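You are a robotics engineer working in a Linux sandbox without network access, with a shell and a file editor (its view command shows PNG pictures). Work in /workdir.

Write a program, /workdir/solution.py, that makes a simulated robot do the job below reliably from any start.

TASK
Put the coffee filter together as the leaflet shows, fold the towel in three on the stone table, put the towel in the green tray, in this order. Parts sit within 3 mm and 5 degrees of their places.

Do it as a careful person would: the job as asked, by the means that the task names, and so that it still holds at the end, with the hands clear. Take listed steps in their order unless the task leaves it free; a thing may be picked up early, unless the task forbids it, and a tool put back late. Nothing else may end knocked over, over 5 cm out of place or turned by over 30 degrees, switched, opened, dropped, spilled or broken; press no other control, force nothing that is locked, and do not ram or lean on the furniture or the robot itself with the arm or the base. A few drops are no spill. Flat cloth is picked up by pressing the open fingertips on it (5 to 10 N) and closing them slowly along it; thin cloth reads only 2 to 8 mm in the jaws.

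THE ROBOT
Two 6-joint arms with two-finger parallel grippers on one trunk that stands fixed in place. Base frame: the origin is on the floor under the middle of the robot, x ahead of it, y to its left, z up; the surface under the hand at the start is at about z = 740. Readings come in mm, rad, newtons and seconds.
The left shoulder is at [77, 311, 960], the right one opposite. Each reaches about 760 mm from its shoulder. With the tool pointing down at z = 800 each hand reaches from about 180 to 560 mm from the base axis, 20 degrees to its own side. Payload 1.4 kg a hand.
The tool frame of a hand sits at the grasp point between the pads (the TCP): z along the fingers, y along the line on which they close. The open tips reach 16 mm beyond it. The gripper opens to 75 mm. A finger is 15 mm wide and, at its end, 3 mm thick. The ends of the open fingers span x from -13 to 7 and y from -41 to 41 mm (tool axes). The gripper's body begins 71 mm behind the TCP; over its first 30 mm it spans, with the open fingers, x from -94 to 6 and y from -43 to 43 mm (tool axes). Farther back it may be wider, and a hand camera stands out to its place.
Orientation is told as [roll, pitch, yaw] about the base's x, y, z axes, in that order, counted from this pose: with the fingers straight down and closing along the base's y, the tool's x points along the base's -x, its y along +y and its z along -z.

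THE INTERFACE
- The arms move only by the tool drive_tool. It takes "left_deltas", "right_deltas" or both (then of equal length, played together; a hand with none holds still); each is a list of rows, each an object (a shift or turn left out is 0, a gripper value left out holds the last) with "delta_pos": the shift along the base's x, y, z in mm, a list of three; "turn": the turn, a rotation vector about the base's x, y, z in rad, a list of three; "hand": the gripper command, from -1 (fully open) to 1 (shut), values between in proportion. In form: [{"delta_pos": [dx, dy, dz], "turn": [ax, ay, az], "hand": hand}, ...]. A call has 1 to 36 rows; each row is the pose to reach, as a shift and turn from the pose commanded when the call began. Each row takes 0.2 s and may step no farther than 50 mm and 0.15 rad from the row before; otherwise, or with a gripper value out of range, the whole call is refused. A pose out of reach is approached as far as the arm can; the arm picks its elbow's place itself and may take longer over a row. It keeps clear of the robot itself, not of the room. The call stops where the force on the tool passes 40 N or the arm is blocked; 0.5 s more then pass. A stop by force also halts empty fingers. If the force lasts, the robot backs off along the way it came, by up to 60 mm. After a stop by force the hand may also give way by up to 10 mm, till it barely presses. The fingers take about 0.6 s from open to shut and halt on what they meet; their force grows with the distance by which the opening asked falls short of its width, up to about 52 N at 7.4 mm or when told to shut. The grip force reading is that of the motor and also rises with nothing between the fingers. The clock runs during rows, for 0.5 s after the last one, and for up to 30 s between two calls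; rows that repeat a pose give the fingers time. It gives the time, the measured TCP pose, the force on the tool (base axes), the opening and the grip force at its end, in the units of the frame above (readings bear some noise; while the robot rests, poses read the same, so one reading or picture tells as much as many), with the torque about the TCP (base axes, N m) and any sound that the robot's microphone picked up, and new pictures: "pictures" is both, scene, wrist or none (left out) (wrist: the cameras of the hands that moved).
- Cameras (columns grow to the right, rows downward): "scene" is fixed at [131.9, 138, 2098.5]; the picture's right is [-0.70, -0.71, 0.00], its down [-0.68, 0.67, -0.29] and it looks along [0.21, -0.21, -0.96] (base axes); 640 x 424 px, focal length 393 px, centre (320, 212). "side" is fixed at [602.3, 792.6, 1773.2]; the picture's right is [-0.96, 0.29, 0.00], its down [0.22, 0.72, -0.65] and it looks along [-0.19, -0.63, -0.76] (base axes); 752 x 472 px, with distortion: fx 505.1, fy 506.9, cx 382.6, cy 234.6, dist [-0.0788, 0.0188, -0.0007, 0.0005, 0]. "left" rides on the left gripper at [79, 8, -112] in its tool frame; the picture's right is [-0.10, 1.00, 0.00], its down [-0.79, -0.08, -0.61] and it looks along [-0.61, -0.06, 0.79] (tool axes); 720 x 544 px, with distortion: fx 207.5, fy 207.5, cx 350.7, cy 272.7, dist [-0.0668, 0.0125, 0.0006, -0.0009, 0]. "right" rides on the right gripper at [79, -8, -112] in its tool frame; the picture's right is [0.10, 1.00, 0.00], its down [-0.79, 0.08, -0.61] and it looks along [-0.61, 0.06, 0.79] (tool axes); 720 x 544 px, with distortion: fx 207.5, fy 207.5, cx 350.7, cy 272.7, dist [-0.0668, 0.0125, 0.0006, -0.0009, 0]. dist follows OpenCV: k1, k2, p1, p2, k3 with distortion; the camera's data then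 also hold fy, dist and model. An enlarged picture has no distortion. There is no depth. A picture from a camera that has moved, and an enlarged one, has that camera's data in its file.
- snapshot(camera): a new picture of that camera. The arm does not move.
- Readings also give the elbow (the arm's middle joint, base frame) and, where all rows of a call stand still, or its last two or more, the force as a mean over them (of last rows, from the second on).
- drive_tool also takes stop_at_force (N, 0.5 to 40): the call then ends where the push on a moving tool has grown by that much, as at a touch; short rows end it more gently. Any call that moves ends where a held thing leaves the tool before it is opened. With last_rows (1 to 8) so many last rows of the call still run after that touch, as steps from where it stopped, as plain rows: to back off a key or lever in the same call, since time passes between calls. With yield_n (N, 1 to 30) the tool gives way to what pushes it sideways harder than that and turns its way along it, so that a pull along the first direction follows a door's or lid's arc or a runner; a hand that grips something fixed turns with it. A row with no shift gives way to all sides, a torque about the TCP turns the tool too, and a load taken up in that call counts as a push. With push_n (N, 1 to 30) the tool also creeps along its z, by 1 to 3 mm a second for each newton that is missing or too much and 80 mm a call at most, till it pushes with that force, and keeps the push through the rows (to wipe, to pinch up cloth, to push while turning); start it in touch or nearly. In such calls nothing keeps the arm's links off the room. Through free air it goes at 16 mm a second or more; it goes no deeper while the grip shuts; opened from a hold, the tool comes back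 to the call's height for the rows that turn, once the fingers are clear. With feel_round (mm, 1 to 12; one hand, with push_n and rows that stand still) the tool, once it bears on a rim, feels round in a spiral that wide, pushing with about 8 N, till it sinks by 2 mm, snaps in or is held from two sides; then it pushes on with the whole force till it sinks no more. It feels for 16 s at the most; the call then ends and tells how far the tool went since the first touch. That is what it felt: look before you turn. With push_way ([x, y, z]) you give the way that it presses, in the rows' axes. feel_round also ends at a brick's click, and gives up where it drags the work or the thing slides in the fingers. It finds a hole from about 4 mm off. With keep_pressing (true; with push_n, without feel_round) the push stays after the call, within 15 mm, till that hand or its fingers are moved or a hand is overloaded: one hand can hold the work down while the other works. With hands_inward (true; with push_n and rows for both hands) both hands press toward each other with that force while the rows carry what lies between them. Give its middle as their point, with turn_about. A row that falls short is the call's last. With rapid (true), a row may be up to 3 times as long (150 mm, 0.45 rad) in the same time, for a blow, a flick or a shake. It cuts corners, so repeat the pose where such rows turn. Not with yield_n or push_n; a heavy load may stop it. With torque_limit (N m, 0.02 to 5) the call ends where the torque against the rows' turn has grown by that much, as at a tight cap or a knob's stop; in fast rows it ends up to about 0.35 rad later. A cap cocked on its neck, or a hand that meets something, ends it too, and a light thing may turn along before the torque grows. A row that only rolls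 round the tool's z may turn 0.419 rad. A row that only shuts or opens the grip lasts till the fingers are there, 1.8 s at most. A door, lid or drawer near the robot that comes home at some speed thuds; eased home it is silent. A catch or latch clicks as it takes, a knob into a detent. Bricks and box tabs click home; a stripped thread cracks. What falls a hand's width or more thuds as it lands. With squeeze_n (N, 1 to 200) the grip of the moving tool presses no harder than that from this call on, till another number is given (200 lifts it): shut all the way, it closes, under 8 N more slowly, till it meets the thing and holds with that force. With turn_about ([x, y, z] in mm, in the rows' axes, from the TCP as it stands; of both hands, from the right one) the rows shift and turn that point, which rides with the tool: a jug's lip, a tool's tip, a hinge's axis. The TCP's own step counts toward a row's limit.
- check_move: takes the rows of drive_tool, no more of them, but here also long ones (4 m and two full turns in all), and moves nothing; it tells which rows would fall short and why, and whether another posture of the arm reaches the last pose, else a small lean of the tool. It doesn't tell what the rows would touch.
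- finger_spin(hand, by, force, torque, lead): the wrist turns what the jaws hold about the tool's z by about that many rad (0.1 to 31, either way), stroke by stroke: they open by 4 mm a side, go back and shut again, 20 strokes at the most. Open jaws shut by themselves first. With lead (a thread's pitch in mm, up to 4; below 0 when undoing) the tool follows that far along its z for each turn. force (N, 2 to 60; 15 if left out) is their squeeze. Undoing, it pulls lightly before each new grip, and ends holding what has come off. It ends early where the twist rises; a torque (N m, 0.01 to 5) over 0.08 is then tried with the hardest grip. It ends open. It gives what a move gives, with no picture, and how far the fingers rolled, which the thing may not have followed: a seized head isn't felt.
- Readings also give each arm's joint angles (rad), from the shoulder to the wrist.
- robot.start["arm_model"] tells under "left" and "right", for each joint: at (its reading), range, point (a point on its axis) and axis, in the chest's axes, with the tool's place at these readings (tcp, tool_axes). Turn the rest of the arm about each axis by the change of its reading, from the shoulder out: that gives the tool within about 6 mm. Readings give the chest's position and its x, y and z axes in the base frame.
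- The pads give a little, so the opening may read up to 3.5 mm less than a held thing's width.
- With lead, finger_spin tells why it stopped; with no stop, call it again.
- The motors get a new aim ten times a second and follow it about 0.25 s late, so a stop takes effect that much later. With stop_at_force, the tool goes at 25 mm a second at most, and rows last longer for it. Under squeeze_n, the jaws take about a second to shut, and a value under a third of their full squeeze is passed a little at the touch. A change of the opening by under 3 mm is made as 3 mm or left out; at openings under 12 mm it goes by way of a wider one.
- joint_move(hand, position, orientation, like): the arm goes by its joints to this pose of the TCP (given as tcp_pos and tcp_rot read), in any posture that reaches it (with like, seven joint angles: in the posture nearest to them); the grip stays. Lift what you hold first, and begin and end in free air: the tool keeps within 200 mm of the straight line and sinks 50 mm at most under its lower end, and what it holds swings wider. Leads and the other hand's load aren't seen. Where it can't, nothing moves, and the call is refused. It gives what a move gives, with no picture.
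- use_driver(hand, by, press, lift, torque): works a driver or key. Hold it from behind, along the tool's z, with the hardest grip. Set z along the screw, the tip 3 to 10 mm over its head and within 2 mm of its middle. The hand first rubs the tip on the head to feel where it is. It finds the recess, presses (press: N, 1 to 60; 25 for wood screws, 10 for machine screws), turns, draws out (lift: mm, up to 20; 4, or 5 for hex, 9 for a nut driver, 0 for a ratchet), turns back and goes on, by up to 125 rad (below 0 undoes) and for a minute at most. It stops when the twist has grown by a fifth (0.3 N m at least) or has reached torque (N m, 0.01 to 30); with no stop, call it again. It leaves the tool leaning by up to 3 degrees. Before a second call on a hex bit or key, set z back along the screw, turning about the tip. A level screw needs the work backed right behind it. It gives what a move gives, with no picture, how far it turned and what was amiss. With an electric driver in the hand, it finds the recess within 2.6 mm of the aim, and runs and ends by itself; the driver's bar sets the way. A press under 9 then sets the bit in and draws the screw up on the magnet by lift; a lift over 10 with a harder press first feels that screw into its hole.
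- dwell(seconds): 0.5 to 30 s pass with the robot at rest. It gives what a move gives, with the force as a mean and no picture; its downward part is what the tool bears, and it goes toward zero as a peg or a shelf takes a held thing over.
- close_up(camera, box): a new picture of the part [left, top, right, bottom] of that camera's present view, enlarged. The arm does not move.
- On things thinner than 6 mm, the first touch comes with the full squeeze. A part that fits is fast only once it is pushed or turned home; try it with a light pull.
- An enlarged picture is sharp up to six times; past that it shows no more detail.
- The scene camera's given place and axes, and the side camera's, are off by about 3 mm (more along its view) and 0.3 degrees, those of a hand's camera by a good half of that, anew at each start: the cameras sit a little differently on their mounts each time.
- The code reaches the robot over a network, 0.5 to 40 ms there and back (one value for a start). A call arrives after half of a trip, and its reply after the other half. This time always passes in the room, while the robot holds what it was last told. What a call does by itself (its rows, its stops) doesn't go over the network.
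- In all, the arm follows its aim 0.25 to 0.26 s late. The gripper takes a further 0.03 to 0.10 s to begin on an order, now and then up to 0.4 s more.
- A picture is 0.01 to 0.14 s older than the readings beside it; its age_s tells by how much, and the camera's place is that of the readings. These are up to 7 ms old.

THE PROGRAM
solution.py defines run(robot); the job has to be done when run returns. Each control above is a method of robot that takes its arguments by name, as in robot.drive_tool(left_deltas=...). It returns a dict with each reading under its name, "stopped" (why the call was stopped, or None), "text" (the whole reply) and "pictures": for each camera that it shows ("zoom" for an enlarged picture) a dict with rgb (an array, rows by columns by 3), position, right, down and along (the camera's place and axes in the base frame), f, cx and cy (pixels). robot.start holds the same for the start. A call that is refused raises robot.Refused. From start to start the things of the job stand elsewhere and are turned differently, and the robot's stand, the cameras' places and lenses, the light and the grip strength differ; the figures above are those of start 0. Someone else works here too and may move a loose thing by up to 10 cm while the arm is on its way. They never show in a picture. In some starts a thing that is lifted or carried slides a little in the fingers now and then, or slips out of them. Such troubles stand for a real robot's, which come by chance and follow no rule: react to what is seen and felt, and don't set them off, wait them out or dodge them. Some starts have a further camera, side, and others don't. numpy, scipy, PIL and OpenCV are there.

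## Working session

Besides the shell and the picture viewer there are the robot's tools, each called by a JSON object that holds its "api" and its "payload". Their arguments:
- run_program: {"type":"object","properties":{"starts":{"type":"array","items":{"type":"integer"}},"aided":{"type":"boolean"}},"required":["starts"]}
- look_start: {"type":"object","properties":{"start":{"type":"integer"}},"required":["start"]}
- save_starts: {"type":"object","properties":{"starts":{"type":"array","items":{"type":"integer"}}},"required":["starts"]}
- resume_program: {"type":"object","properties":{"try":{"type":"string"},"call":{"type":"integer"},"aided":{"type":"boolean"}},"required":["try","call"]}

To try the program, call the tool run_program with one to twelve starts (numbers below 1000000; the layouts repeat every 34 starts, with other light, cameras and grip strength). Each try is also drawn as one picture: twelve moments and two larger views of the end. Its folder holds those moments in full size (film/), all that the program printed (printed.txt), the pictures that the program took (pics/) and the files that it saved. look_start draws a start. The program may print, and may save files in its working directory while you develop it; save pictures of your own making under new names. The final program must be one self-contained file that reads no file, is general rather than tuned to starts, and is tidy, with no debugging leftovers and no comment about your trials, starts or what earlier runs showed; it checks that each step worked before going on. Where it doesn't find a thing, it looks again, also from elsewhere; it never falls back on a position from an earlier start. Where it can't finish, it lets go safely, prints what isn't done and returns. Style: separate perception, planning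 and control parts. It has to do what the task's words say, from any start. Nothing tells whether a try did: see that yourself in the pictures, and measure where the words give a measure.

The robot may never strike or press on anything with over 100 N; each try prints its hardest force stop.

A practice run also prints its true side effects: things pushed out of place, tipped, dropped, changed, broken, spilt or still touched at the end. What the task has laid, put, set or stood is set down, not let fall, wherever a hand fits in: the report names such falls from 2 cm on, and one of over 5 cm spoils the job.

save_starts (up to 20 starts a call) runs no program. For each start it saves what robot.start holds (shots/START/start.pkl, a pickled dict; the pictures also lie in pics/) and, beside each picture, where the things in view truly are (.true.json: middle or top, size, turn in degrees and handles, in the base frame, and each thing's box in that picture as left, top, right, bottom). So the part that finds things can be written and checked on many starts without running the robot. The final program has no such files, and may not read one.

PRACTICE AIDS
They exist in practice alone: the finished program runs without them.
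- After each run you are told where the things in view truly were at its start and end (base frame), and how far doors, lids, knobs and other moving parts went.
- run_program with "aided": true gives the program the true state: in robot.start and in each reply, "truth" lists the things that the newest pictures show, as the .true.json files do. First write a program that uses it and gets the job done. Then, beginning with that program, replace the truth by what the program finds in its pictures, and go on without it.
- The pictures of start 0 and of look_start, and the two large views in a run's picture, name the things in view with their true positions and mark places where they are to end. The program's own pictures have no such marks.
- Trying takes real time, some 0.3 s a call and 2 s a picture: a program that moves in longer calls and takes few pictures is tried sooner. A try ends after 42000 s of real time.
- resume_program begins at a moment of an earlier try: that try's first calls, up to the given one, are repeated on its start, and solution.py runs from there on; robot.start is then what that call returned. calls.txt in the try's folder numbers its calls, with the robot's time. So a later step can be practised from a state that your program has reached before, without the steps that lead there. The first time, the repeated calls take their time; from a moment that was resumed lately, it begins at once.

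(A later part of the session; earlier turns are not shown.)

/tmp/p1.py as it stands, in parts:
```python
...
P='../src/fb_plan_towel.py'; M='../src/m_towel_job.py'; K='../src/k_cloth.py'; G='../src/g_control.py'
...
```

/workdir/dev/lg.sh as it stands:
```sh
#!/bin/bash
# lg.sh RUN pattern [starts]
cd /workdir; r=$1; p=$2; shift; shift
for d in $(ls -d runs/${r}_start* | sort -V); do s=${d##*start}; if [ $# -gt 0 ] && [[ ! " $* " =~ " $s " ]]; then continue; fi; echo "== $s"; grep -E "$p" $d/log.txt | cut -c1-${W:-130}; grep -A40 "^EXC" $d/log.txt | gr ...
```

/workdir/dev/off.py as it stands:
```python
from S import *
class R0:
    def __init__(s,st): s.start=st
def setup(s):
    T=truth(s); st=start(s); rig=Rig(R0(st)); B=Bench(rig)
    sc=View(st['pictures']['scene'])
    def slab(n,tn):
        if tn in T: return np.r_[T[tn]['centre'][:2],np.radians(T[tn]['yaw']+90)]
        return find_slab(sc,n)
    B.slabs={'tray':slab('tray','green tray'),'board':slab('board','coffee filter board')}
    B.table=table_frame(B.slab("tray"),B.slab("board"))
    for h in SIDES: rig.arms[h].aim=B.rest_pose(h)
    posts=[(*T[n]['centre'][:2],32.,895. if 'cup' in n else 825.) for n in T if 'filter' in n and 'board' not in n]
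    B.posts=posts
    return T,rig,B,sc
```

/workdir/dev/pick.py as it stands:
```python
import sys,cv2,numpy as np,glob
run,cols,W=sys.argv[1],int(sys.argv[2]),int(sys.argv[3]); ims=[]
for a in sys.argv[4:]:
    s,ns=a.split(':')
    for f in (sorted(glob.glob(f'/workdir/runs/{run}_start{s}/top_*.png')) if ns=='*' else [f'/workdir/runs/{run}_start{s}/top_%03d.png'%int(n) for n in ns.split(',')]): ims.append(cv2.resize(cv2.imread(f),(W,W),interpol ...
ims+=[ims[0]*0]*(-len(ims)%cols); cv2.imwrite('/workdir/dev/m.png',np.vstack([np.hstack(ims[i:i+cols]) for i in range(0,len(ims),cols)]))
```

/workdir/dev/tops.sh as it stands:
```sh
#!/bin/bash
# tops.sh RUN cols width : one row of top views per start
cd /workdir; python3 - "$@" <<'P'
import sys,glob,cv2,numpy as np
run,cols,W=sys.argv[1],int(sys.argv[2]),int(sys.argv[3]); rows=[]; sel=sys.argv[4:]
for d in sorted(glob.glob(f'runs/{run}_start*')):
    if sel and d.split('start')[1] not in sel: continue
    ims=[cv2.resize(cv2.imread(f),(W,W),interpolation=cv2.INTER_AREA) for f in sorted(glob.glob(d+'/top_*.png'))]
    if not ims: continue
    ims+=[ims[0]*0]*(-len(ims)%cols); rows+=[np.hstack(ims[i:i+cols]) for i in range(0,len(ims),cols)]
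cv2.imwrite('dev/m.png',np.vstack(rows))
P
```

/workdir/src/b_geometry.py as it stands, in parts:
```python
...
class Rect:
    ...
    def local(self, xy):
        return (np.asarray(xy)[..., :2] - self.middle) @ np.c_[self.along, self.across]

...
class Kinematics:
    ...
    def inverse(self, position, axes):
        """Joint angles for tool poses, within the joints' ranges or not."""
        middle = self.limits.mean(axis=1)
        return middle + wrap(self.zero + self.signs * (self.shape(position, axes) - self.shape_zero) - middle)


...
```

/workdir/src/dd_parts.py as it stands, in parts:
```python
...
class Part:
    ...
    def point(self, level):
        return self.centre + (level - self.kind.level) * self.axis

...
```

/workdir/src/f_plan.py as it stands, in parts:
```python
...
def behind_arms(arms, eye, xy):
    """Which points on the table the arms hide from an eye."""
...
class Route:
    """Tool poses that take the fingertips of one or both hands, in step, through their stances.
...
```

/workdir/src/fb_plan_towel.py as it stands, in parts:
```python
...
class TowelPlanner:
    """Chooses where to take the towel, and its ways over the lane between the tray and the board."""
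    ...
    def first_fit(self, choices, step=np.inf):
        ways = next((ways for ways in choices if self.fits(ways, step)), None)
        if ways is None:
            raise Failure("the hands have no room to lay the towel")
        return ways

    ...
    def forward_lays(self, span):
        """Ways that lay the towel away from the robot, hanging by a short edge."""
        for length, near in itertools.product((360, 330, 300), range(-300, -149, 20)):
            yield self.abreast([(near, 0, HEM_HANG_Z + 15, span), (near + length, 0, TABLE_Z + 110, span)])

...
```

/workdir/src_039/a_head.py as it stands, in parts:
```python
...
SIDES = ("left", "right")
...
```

```bash
cd /workdir; ls runs/044_start101/top_4* runs/044_start102/top_4* runs/044_start99/top_5* runs/044_start103/top_3[5-9]* | tr '\n' ' ' | sed 's/runs\/044_start//g'; W=125 dev/lg.sh 044 'PINCH.*w50|STIFF.*,' 96 99 101 102 103 105 106 107 108 | grep -v "spy=\|SystemError"
```

```text
101/top_414.png 101/top_421.png 101/top_433.png 101/top_449.png 101/top_465.png 102/top_408.png 102/top_415.png 102/top_427.png 102/top_444.png 103/top_357.png 103/top_373.png 103/top_379.png 103/top_391.png 99/top_510.png 99/top_526.png 99/top_542.png 99/top_549.png 99/top_561.png 99/top_575.png 99/top_578.png 99/top_594.png == 96
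STIFF {'left': 2.6, 'right': 9.4}
PINCH #442 left tip V- b55 w50 op 2.4 tilt 0.25 err [ 2.1 -1.6 -2.2]
PINCH #442 right tip V- b55 w50 op 7.7 tilt 0.26 err [0.7 4.5 0.7]
STIFF {'left': 11.8, 'right': 3.1}
PINCH #457 left tip V- b55 w50 op 10.1 tilt 0.26 err [ 2.7 -2.  -0.9]
PINCH #457 right tip V- b55 w50 op 2.9 tilt 0.26 err [2.  4.7 0.6]
== 99
STIFF {'left': 9.0, 'right': 9.0}
PINCH #530 left tip V- b55 w50 op 2.5 tilt 0.28 err [-1.1 -9.3  9. ]
PINCH #530 right tip V- b55 w50 op 2.2 tilt 0.28 err [10.7  5.9  2.2]
STIFF {'left': 9.8, 'right': 3.1}
PINCH #546 left tip V- b55 w50 op 3.4 tilt 0.31 err [  1.3 -11.7   7.5]
PINCH #546 right tip V- b55 w50 op 2.8 tilt 0.25 err [1.7 4.3 2.2]
== 101
STIFF {'left': 3.2, 'right': 9.0}
PINCH #418 left tip V- b55 w50 op 2.9 tilt 0.26 err [ 2.1 -2.5 -0.5]
PINCH #418 right tip V- b55 w50 op 7.6 tilt 0.26 err [-0.6  4.3 -0.8]
== 102
STIFF {'left': 12.8, 'right': 14.2}
STIFF {'left': 13.0, 'right': 6.1}
PINCH #380 left tip V- b55 w50 op 2.4 tilt 0.29 err [ 9.5 -7.   2.2]
PINCH #380 right tip V- b55 w50 op 5.2 tilt 0.26 err [ 7.1 -1.1  3.1]
STIFF {'left': 2.9, 'right': 6.8}
PINCH #412 left tip V- b55 w50 op 2.5 tilt 0.26 err [ 5.9 -1.4  1.6]
PINCH #412 right tip V- b55 w50 op 5.2 tilt 0.26 err [2.  3.9 4.2]
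== 103
STIFF {'left': 8.4, 'right': 2.7}
PINCH #345 left tip V- b55 w50 op 6.0 tilt 0.27 err [ 1.4 -4.5  0.9]
PINCH #345 right tip V- b55 w50 op 2.4 tilt 0.25 err [ 3.6 -1.9 -1.8]
STIFF {'left': 10.2, 'right': 14.7}
PINCH #376 left tip V- b55 w50 op 6.0 tilt 0.27 err [ 1.2 -6.2  3.3]
PINCH #376 right tip V- b55 w50 op 12.3 tilt 0.23 err [ 0.6 -1.9 -0.1]
STIFF {'left': 2.4, 'right': 8.7}
PINCH #529 left tip V- b55 w50 op 2.4 tilt 0.26 err [ 2.4 -2.5 -0.9]
PINCH #529 right tip V- b55 w50 op 6.9 tilt 0.26 err [0.9 1.6 1.8]
STIFF {'left': 3.3, 'right': 7.2}
PINCH #545 left tip V- b55 w50 op 2.7 tilt 0.28 err [ 4.3 -3.   0.5]
PINCH #545 right tip V- b55 w50 op 2.1 tilt 0.29 err [8.3 7.7 2.1]
STIFF {'left': 5.4, 'right': 2.7}
PINCH #561 left tip V- b55 w50 op 4.5 tilt 0.27 err [ 4.6 -5.2  0.9]
PINCH #561 right tip V- b55 w50 op 2.4 tilt 0.28 err [6.1 5.3 0.3]
== 105
STIFF {'left': 12.9, 'right': 9.8}
PINCH #411 left tip V- b55 w50 op 6.6 tilt 0.27 err [ 4.9 -1.9  0.6]
PINCH #411 right tip V- b55 w50 op 5.9 tilt 0.27 err [3.4 4.5 3. ]
== 106
STIFF {'left': 9.9, 'right': 8.7}
PINCH #432 left tip V- b55 w50 op 3.4 tilt 0.29 err [ 7.5 -8.5  3.5]
PINCH #432 right tip V- b55 w50 op 4.9 tilt 0.26 err [-0.3  6.5  5.6]
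== 107
STIFF {'left': 7.3, 'right': 5.5}
PINCH #463 left tip V- b55 w50 op 5.0 tilt 0.26 err [ 1.3 -6.5  3.2]
PINCH #463 right tip V- b55 w50 op 4.5 tilt 0.24 err [ 1.1 -1.1  0.8]
== 108
STIFF {'left': 8.5, 'right': 9.4}
PINCH #554 left tip V- b55 w50 op 3.2 tilt 0.27 err [-2.1 -7.9  3.2]
PINCH #554 right tip V- b55 w50 op 3.2 tilt 0.28 err [-2.9 11.3  9.4]
```

```bash
cd /workdir/dev; python3 pick.py 044 5 330 101:414,421,433 102:376,392,408,415,427 99:526,542,549,561 103:373,379,391 106:429,435,447 108:551,569 2>&1 | tail -3
```

```text
(no output)
```

View /workdir/dev/m.png

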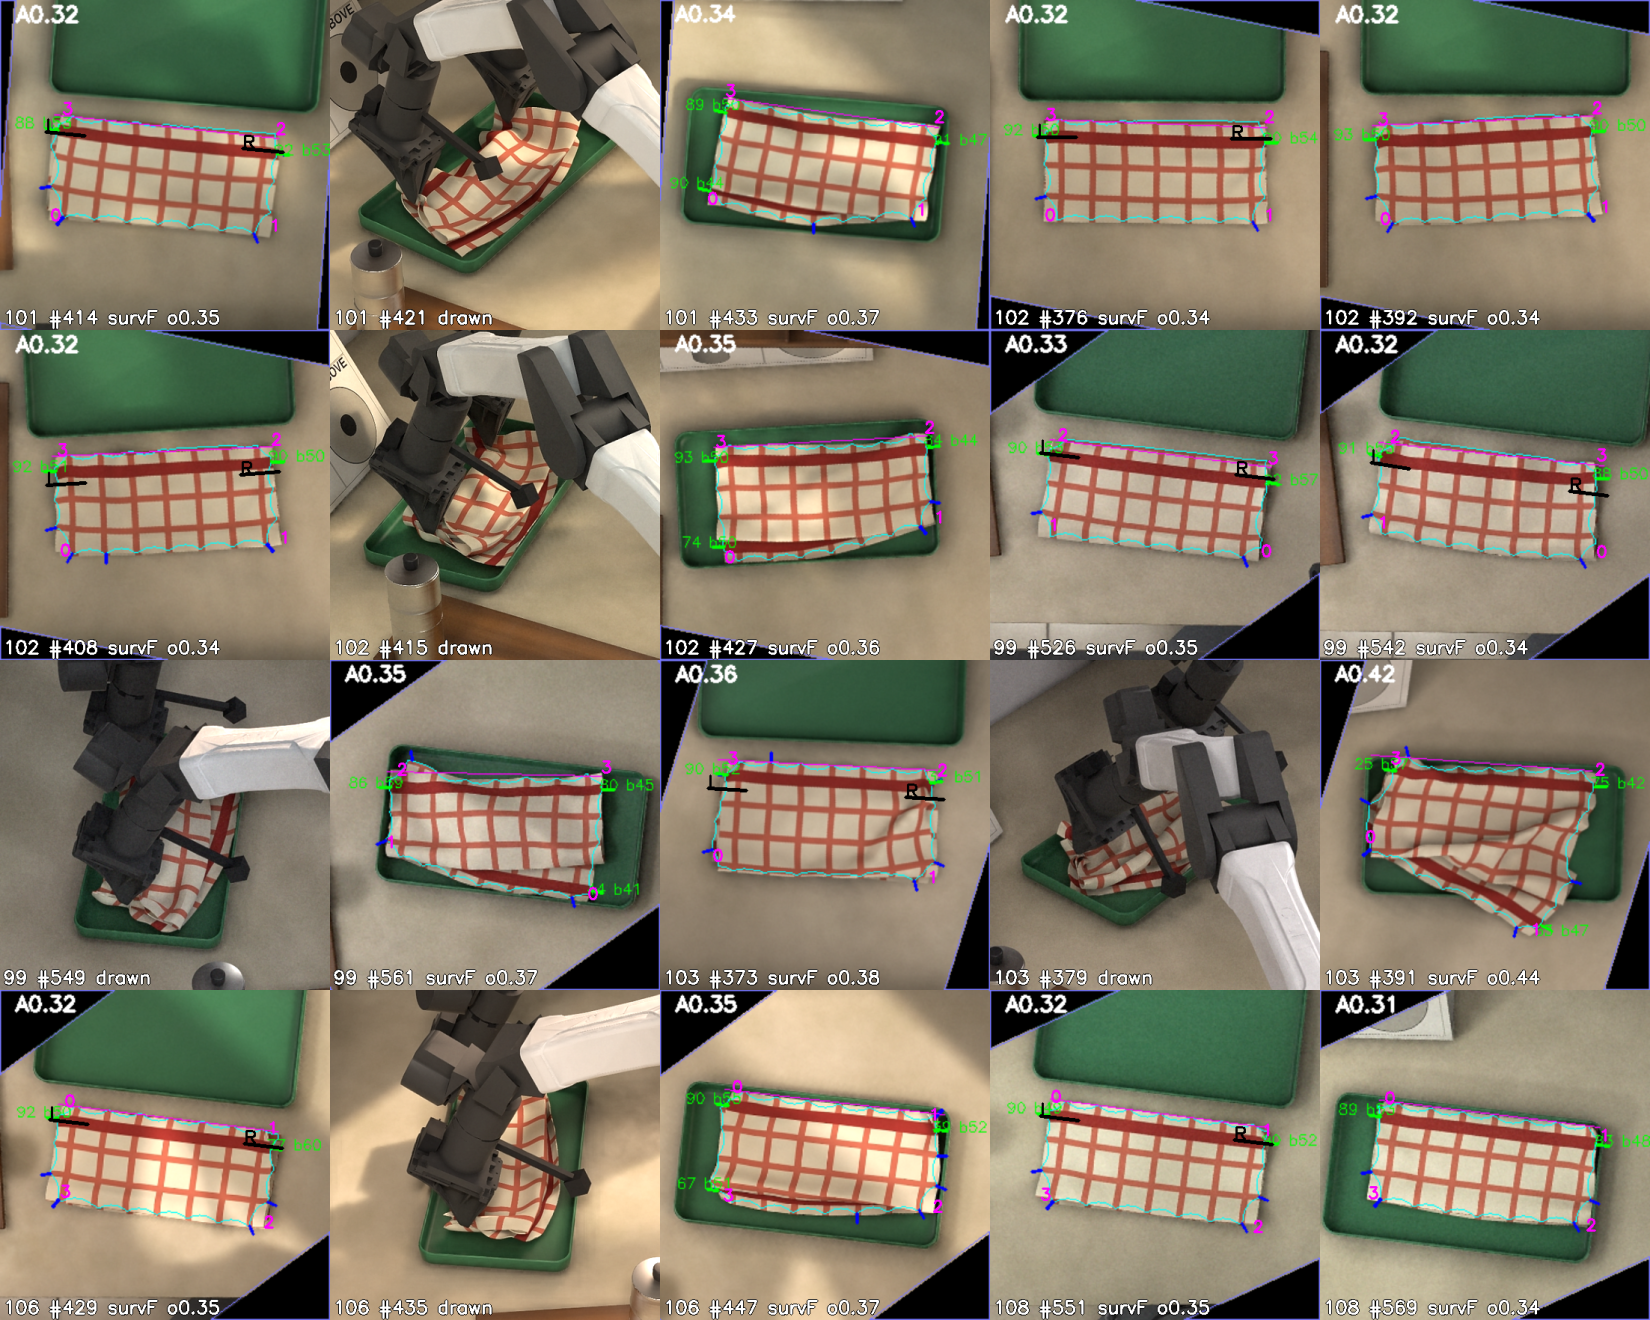

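```bash
cd /workdir; ./dev/tops.sh 044 8 210 97 104 >/dev/null 2>&1; W=150 dev/lg.sh 044 'PINCH|SPREAD|HANG' 97 | sed -E "s/V- //; s/tilt.*//; s/\[\(.*\)\]//; s/'//g" | cut -c1-100 | head -60
```

```text
== 97
PINCH #292 left tip b31 w62 op 2.0 
HANG #296 est 421 true 383 {left: (3, 53, 2.0)}
PINCH #302 right flat b44 w36 op 2.0 
SPREAD #311 341 430 {left: (3, 53, 2.0), right: (1, 9, 1.8)}  hang 203 of 300
PINCH #321 left flat b43 w36 op 0.0 
PINCH #325 left flat b43 w36 op 0.0 
HANG #332 est 499 true 466 {right: (1, 7, 1.8)}
PINCH #339 left tip b43 w48 op 2.9 
SPREAD #346 370 435 {left: (3, 18, 2.7), right: (1, 10, 1.8)}  hang 213 of 280
PINCH #359 right flat b51 w36 op 0.0 
PINCH #365 right flat b51 w36 op 1.7 
SPREAD #373 195 239 {left: (3, 18, 2.8), right: (2, 26, 2.0)}  hang 359 of 407
PINCH #392 left flat b55 w36 op 1.5 
PINCH #392 right flat b55 w36 op 2.7 
SPREAD #401 220 262 {left: (0, 9, 1.5), right: (1, 9, 2.7)}  hang 358 of 405
PINCH #425 left flat b55 w36 op 3.6 
PINCH #425 right flat b55 w36 op 3.1 
SPREAD #434 219 256 {left: (3, 18, 2.1), right: (2, 19, 2.1)}  hang 359 of 405
PINCH #458 left flat b55 w36 op 1.0 
PINCH #458 right flat b55 w36 op 2.5 
SPREAD #467 217 259 {left: (0, 11, 1.1), right: (1, 8, 2.4)}  hang 360 of 407
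PINCH #492 left flat b55 w36 op 9.9 
PINCH #492 right flat b55 w36 op 6.6 
SPREAD #500 224 252 {left: (3, 20, 2.2), right: (2, 16, 2.0)}  hang 350 of 405
PINCH #526 right flat b55 w36 op 2.5 
PINCH #526 left flat b55 w36 op 0.0 
PINCH #531 left flat b55 w36 op 2.0 
SPREAD #540 211 253 {left: (0, 16, 2.0), right: (1, 7, 2.5)}  hang 355 of 406
HANG #558 est 489 true 449 {right: (1, 7, 2.5)}
PINCH #567 left tip b33 w62 op 6.6 
SPREAD #572 370 350 {left: (3, 13, 5.5), right: (1, 7, 2.5)}  hang 165 of 281
HANG #583 est 273 true 254 {left: (3, 11, 5.0), right: (1, 328, 0.3)}
PINCH #593 right flat b44 w36 op 6.4 
HANG #597 est 444 true 433 {right: (1, 5, 2.1)}
PINCH #604 left flat b47 w36 op 2.2 
SPREAD #611 364 429 {left: (3, 6, 2.1), right: (1, 6, 2.1)}  hang 209 of 285
PINCH #622 left flat b51 w36 op 2.7 
SPREAD #630 195 248 {left: (0, 27, 2.7), right: (1, 8, 2.2)}  hang 308 of 408
PINCH #650 left flat b55 w36 op 10.5 
PINCH #650 right flat b55 w36 op 2.1 
HANG #658 est 456 true 455 {right: (2, 15, 2.0)}
PINCH #667 left tip b23 w62 op 3.2 
SPREAD #675 370 424 {left: (0, 29, 3.5), right: (2, 14, 2.1)}  hang 138 of 281
PINCH #686 left flat b48 w36 op 2.7 
SPREAD #698 195 340 {left: (1, 8, 2.7), right: (2, 14, 2.0)}  hang 250 of 406
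PINCH #709 left flat b52 w36 op 2.7 
SPREAD #725 195 448 {left: (0, 12, 2.2), right: (2, 15, 2.0)}  hang 165 of 404
PINCH #739 right end b49 w48 op 2.0 
SPREAD #747 195 248 {left: (0, 12, 2.5), right: (1, 5, 2.1)}  hang 351 of 405
HANG #761 est 391 true 432 {left: (0, 9, 2.0)}
PINCH #769 right tip b25 w62 op 3.6 
SPREAD #779 311 441 {left: (0, 12, 2.0), right: (2, 28, 3.4)}  hang 166 of 324
PINCH #792 right flat b56 w36 op 4.8 
run>run>run>run>dev_g>    if J.rig.robot.t>DEV.get(limit,1e9)+60: raise SystemError(time)>SystemErro
```

View /workdir/dev/m.png

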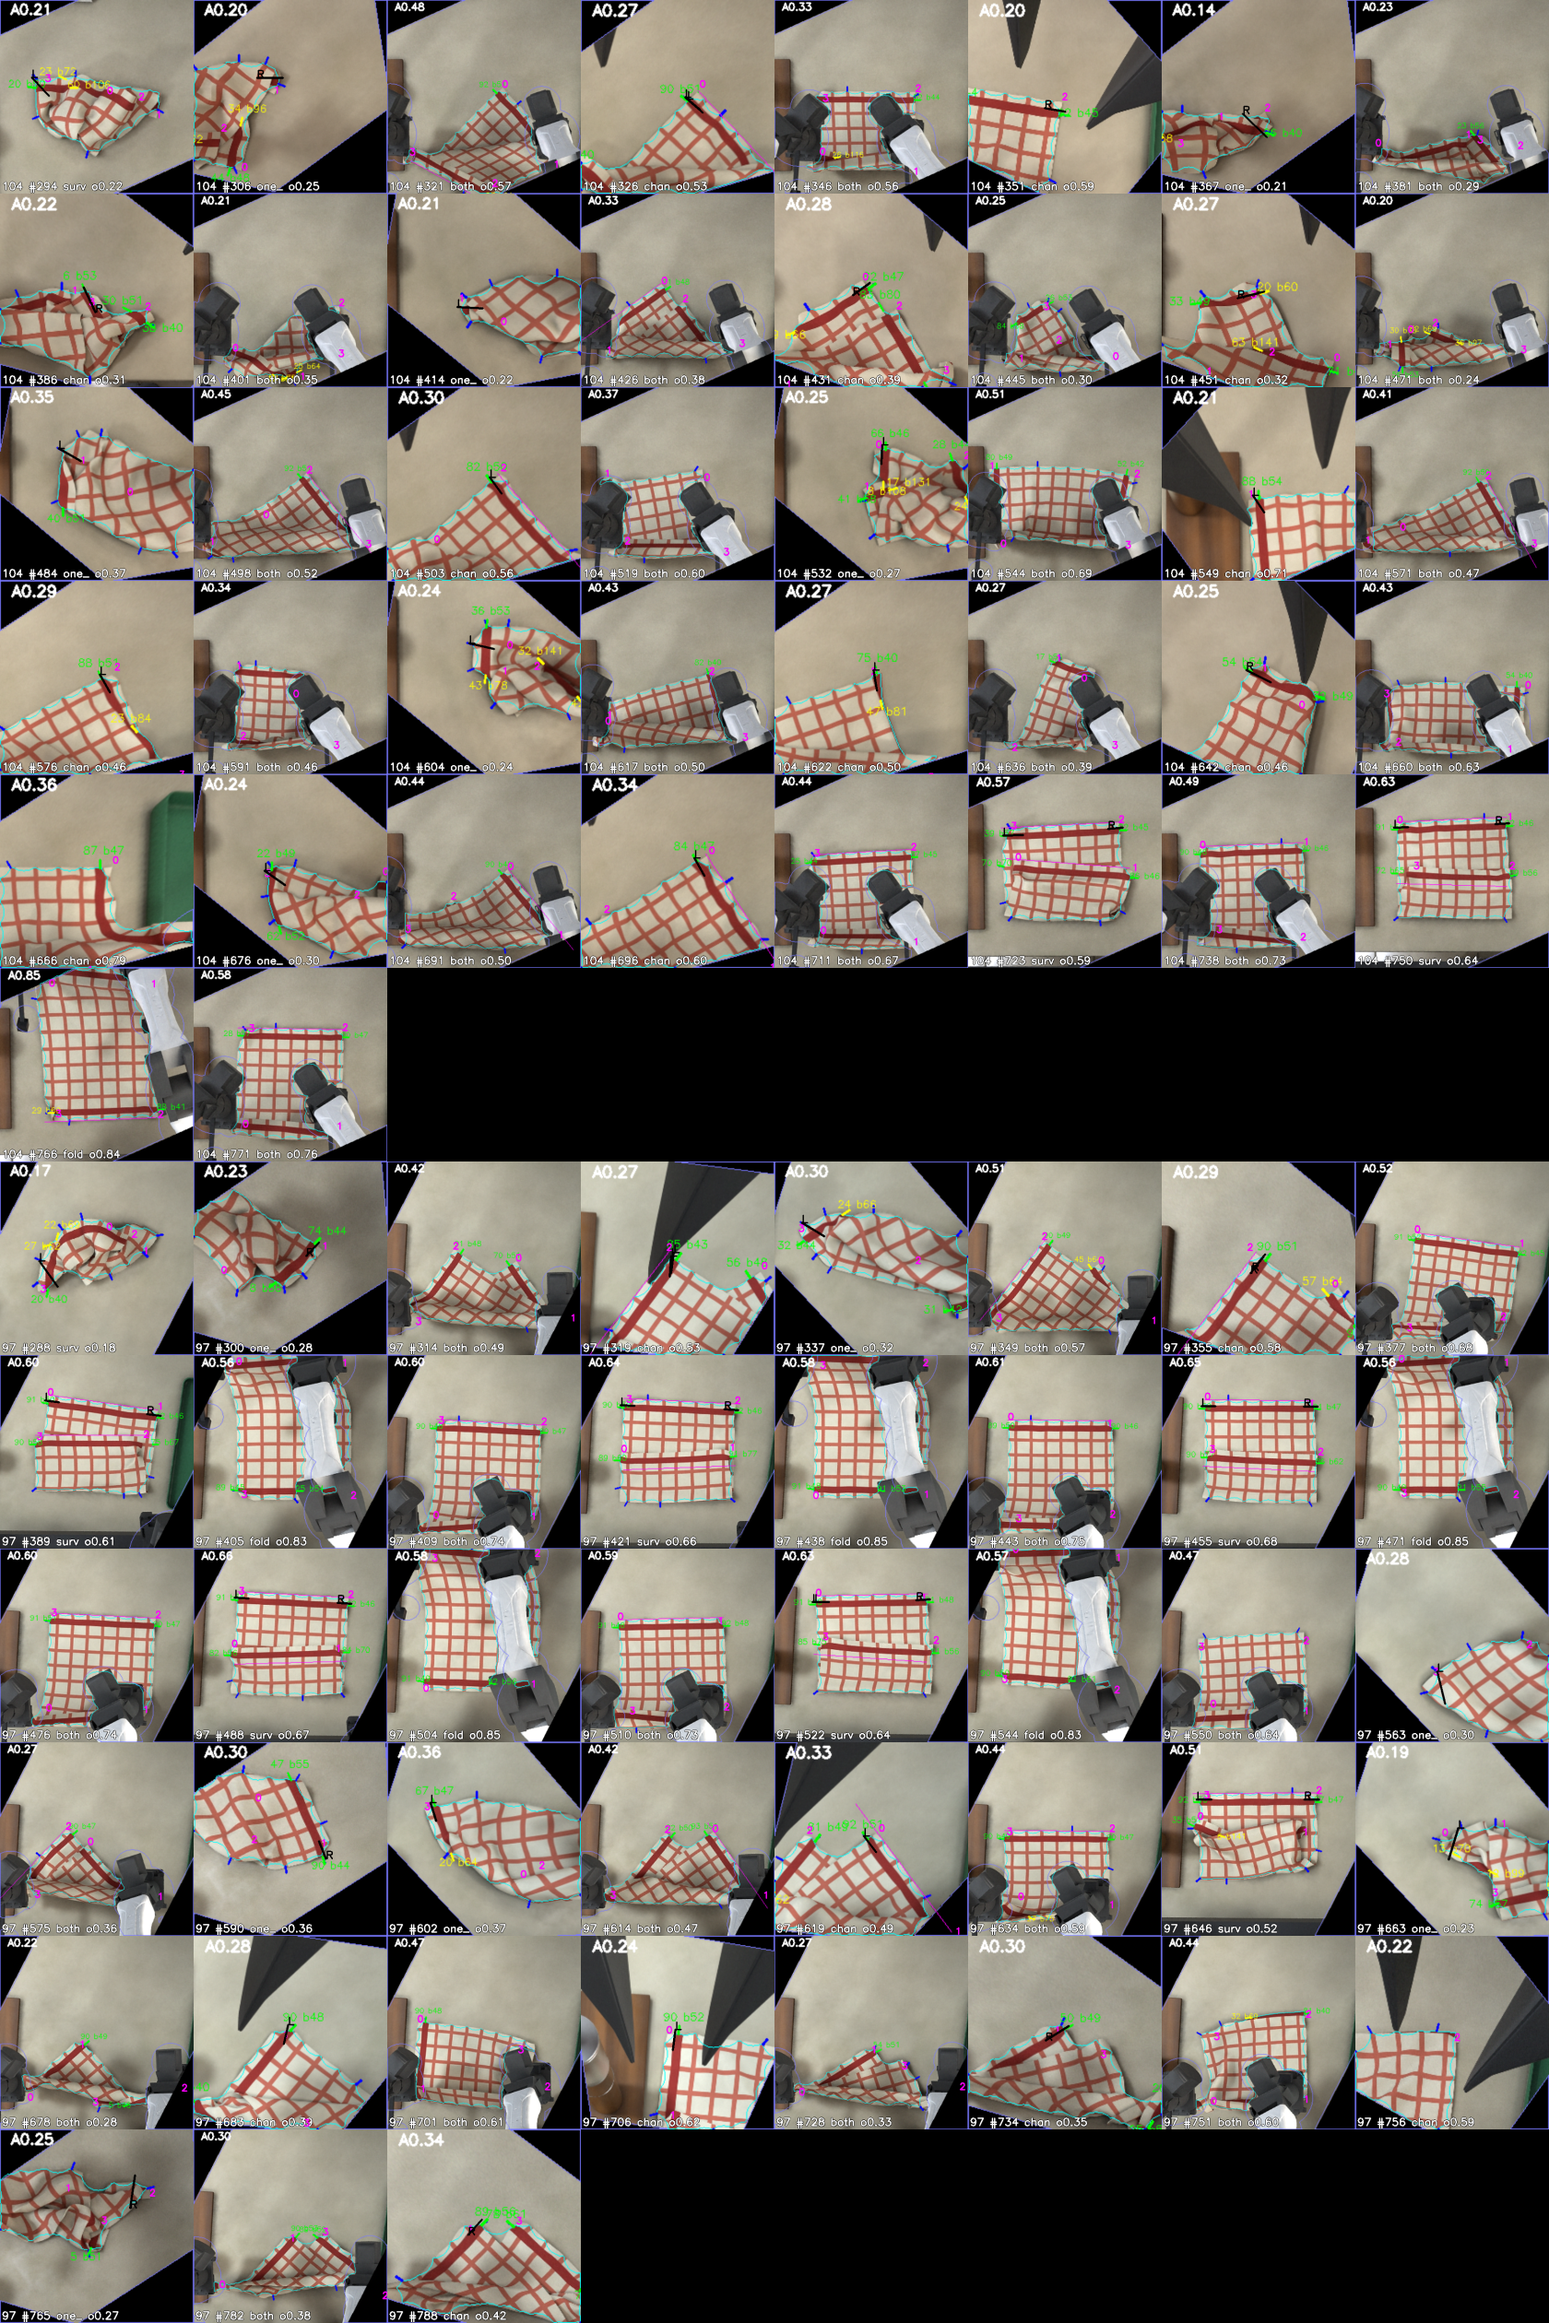

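```bash
cd /workdir; W=170 dev/lg.sh 044 'LOOK.*(fold|both|surv)|SPREAD|HANG' 98 99 108 104 | grep -v "spy=\|SystemE" | python3 -c "
import sys,re
for l in sys.stdin:
    if l.startswith('=='): print('\n'+l.strip(),end=': ')
    elif l.startswith('HANG'): print('H',end=' ')
    elif l.startswith('SPREAD'):
        m=re.findall(r'\((\d), (\d+),',l); print('S%s(%s)'%(l.split()[3],''.join(a for a,b in m)),end=' ')
    else: print(l.split()[1],l.split()[2],re.search(r'hems (\[.*?\])',l).group(1).replace(' ','') if re.search(r'hems (\[.*?\])',l) else '?',end='; ')
"
```

```text
== 98: #306 surv []; H S417(31) #335 both []; S220(01) #355 both []; H S344(02) #393 both []; S226(01) #413 both []; S340(21) #437 both []; H S346(21) #463 both []; H S349(21) #488 both []; H S332(21) #514 both []; H S387(31) #541 both []; S343(21) #564 both [(280,1,0,1)]; S224(23) #583 both []; S415(20) #610 both [(280,1,7,0)]; S217(10) #629 both []; S441(20) #657 both []; S251(23) #679 both [(272,2,51,0)]; #691 surv [(283,2,7,85),(281,2,39,0)]; #701 surv [(278,2,6,86),(270,2,46,4)]; S209(10) #716 both [(273,2,0,4)]; #728 surv [(282,2,0,2),(284,2,16,99)]; #737 surv [(281,2,0,1),(281,2,5,100)]; S255(23) #753 fold [(282,2,4,-1)]; 
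== 99: #247 surv []; H #268 surv []; H #289 surv []; H H S380(20) #332 both [(280,1,4,4)]; S218(23) #352 both [(250,2,28,7)]; #364 surv [(249,2,45,96),(311,2,68,7)]; S222(10) #379 both []; S373(13) #404 both []; S263(23) #423 both []; H S438(20) #450 both []; S263(10) #470 both [(280,2,0,0)]; #482 surv [(279,2,0,1)]; S258(23) #497 fold [(280,1,2,-1)]; #510 survF [(292,2,0,7)]; #526 survF [(290,2,0,7)]; #542 survF [(290,2,4,9)]; #561 survF [(282,2,0,15)]; #575 surv [(285,2,2,13)]; #578 surv [(283,2,1,12)]; H H H H S303(13) #648 both [(280,1,95,-4)]; #660 surv []; H S367(13) #689 both []; S202(10) #707 both []; S442(13) #734 both []; 
== 104: #294 surv []; H S400(31) #321 both [(280,1,61,12)]; S238(01) #346 both []; H S383(02) #381 both []; S271(03) #401 both []; H S357(13) #426 both [(280,1,14,1)]; S268(10) #445 both []; S393(13) #471 both []; H S425(13) #498 both [(280,1,0,0)]; S258(23) #519 both []; H S342(03) #544 both []; S451(13) #571 both [(280,1,0,-1)]; S247(23) #591 both []; H S371(03) #617 both []; S264(23) #636 both []; S319(21) #660 both []; H S422(31) #691 both [(280,1,0,-2)]; S240(01) #711 both [(263,2,14,1)]; #723 surv [(295,2,0,104),(282,2,19,1)]; S229(32) #738 both [(279,2,0,0)]; #750 surv [(280,2,0,0),(280,2,0,86)]; S255(01) #766 fold [(274,2,28,-2)]; #771 both [(281,2,21,1)]; 
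== 108: #251 surv []; H H S441(31) #293 both []; S265(32) #318 both []; S448(31) #345 both []; S263(01) #365 both []; H S433(31) #391 both []; S245(01) #411 both []; H S435(31) #439 both []; S246(01) #459 both [(267,2,0,1)]; #471 surv [(299,2,11,1),(304,2,10,80)]; #481 surv [(304,2,36,0),(302,2,10,73)]; S244(32) #495 both [(282,2,0,0)]; #507 surv [(282,2,0,0),(282,2,10,86)]; S258(01) #522 fold [(280,2,0,-1)]; #535 survF [(287,2,0,1)]; #551 survF [(287,2,0,1)]; #569 survF [(281,2,0,0)]; #585 survF [(281,2,1,-1)]; 
```

```bash
cd /workdir/dev; cat > t48.py <<'EOF'
from off import *
for s in range(34):
    T,rig,B,sc=setup(s); rig.is_clear=lambda p:True; b=B.slab('board'); ls=np.sign(b.local(B.slab('tray').middle)[1]); B.posts=[(*b.point(60,-ls*10),32.,895.)]
    try: P=TowelPlanner(B.room,rig)
    except Failure: continue
    L=P.lane; w=P.first_fit(P.forward_lays(255.)); r=Route(B.room,P.arms,w,np.inf,0.5); near=L.local(w['left'][0])[0]
    class A: pass
    arms=[]
    for h in SIDES:
        a=A(); a.kinematics=rig.arms[h].kinematics; a.pose=tuple(p[-1] for p in r.poses[h]); a.angles=a.kinematics.inverse(*a.pose); arms.append(a)
    y=np.arange(140,-141,-10.); hid=behind_arms(arms,sc.position,L.point(near+45+0*y,y))
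    print('%2d'%s,sc.position[:2].astype(int),L.middle.astype(int),int(near),''.join('#' if x else '.' for x in hid))
EOF
PYTHONPATH=.:$PYTHONPATH python3 t48.py | paste - - | column -t -s$'\t'
```

```text
bash: column: command not found
```

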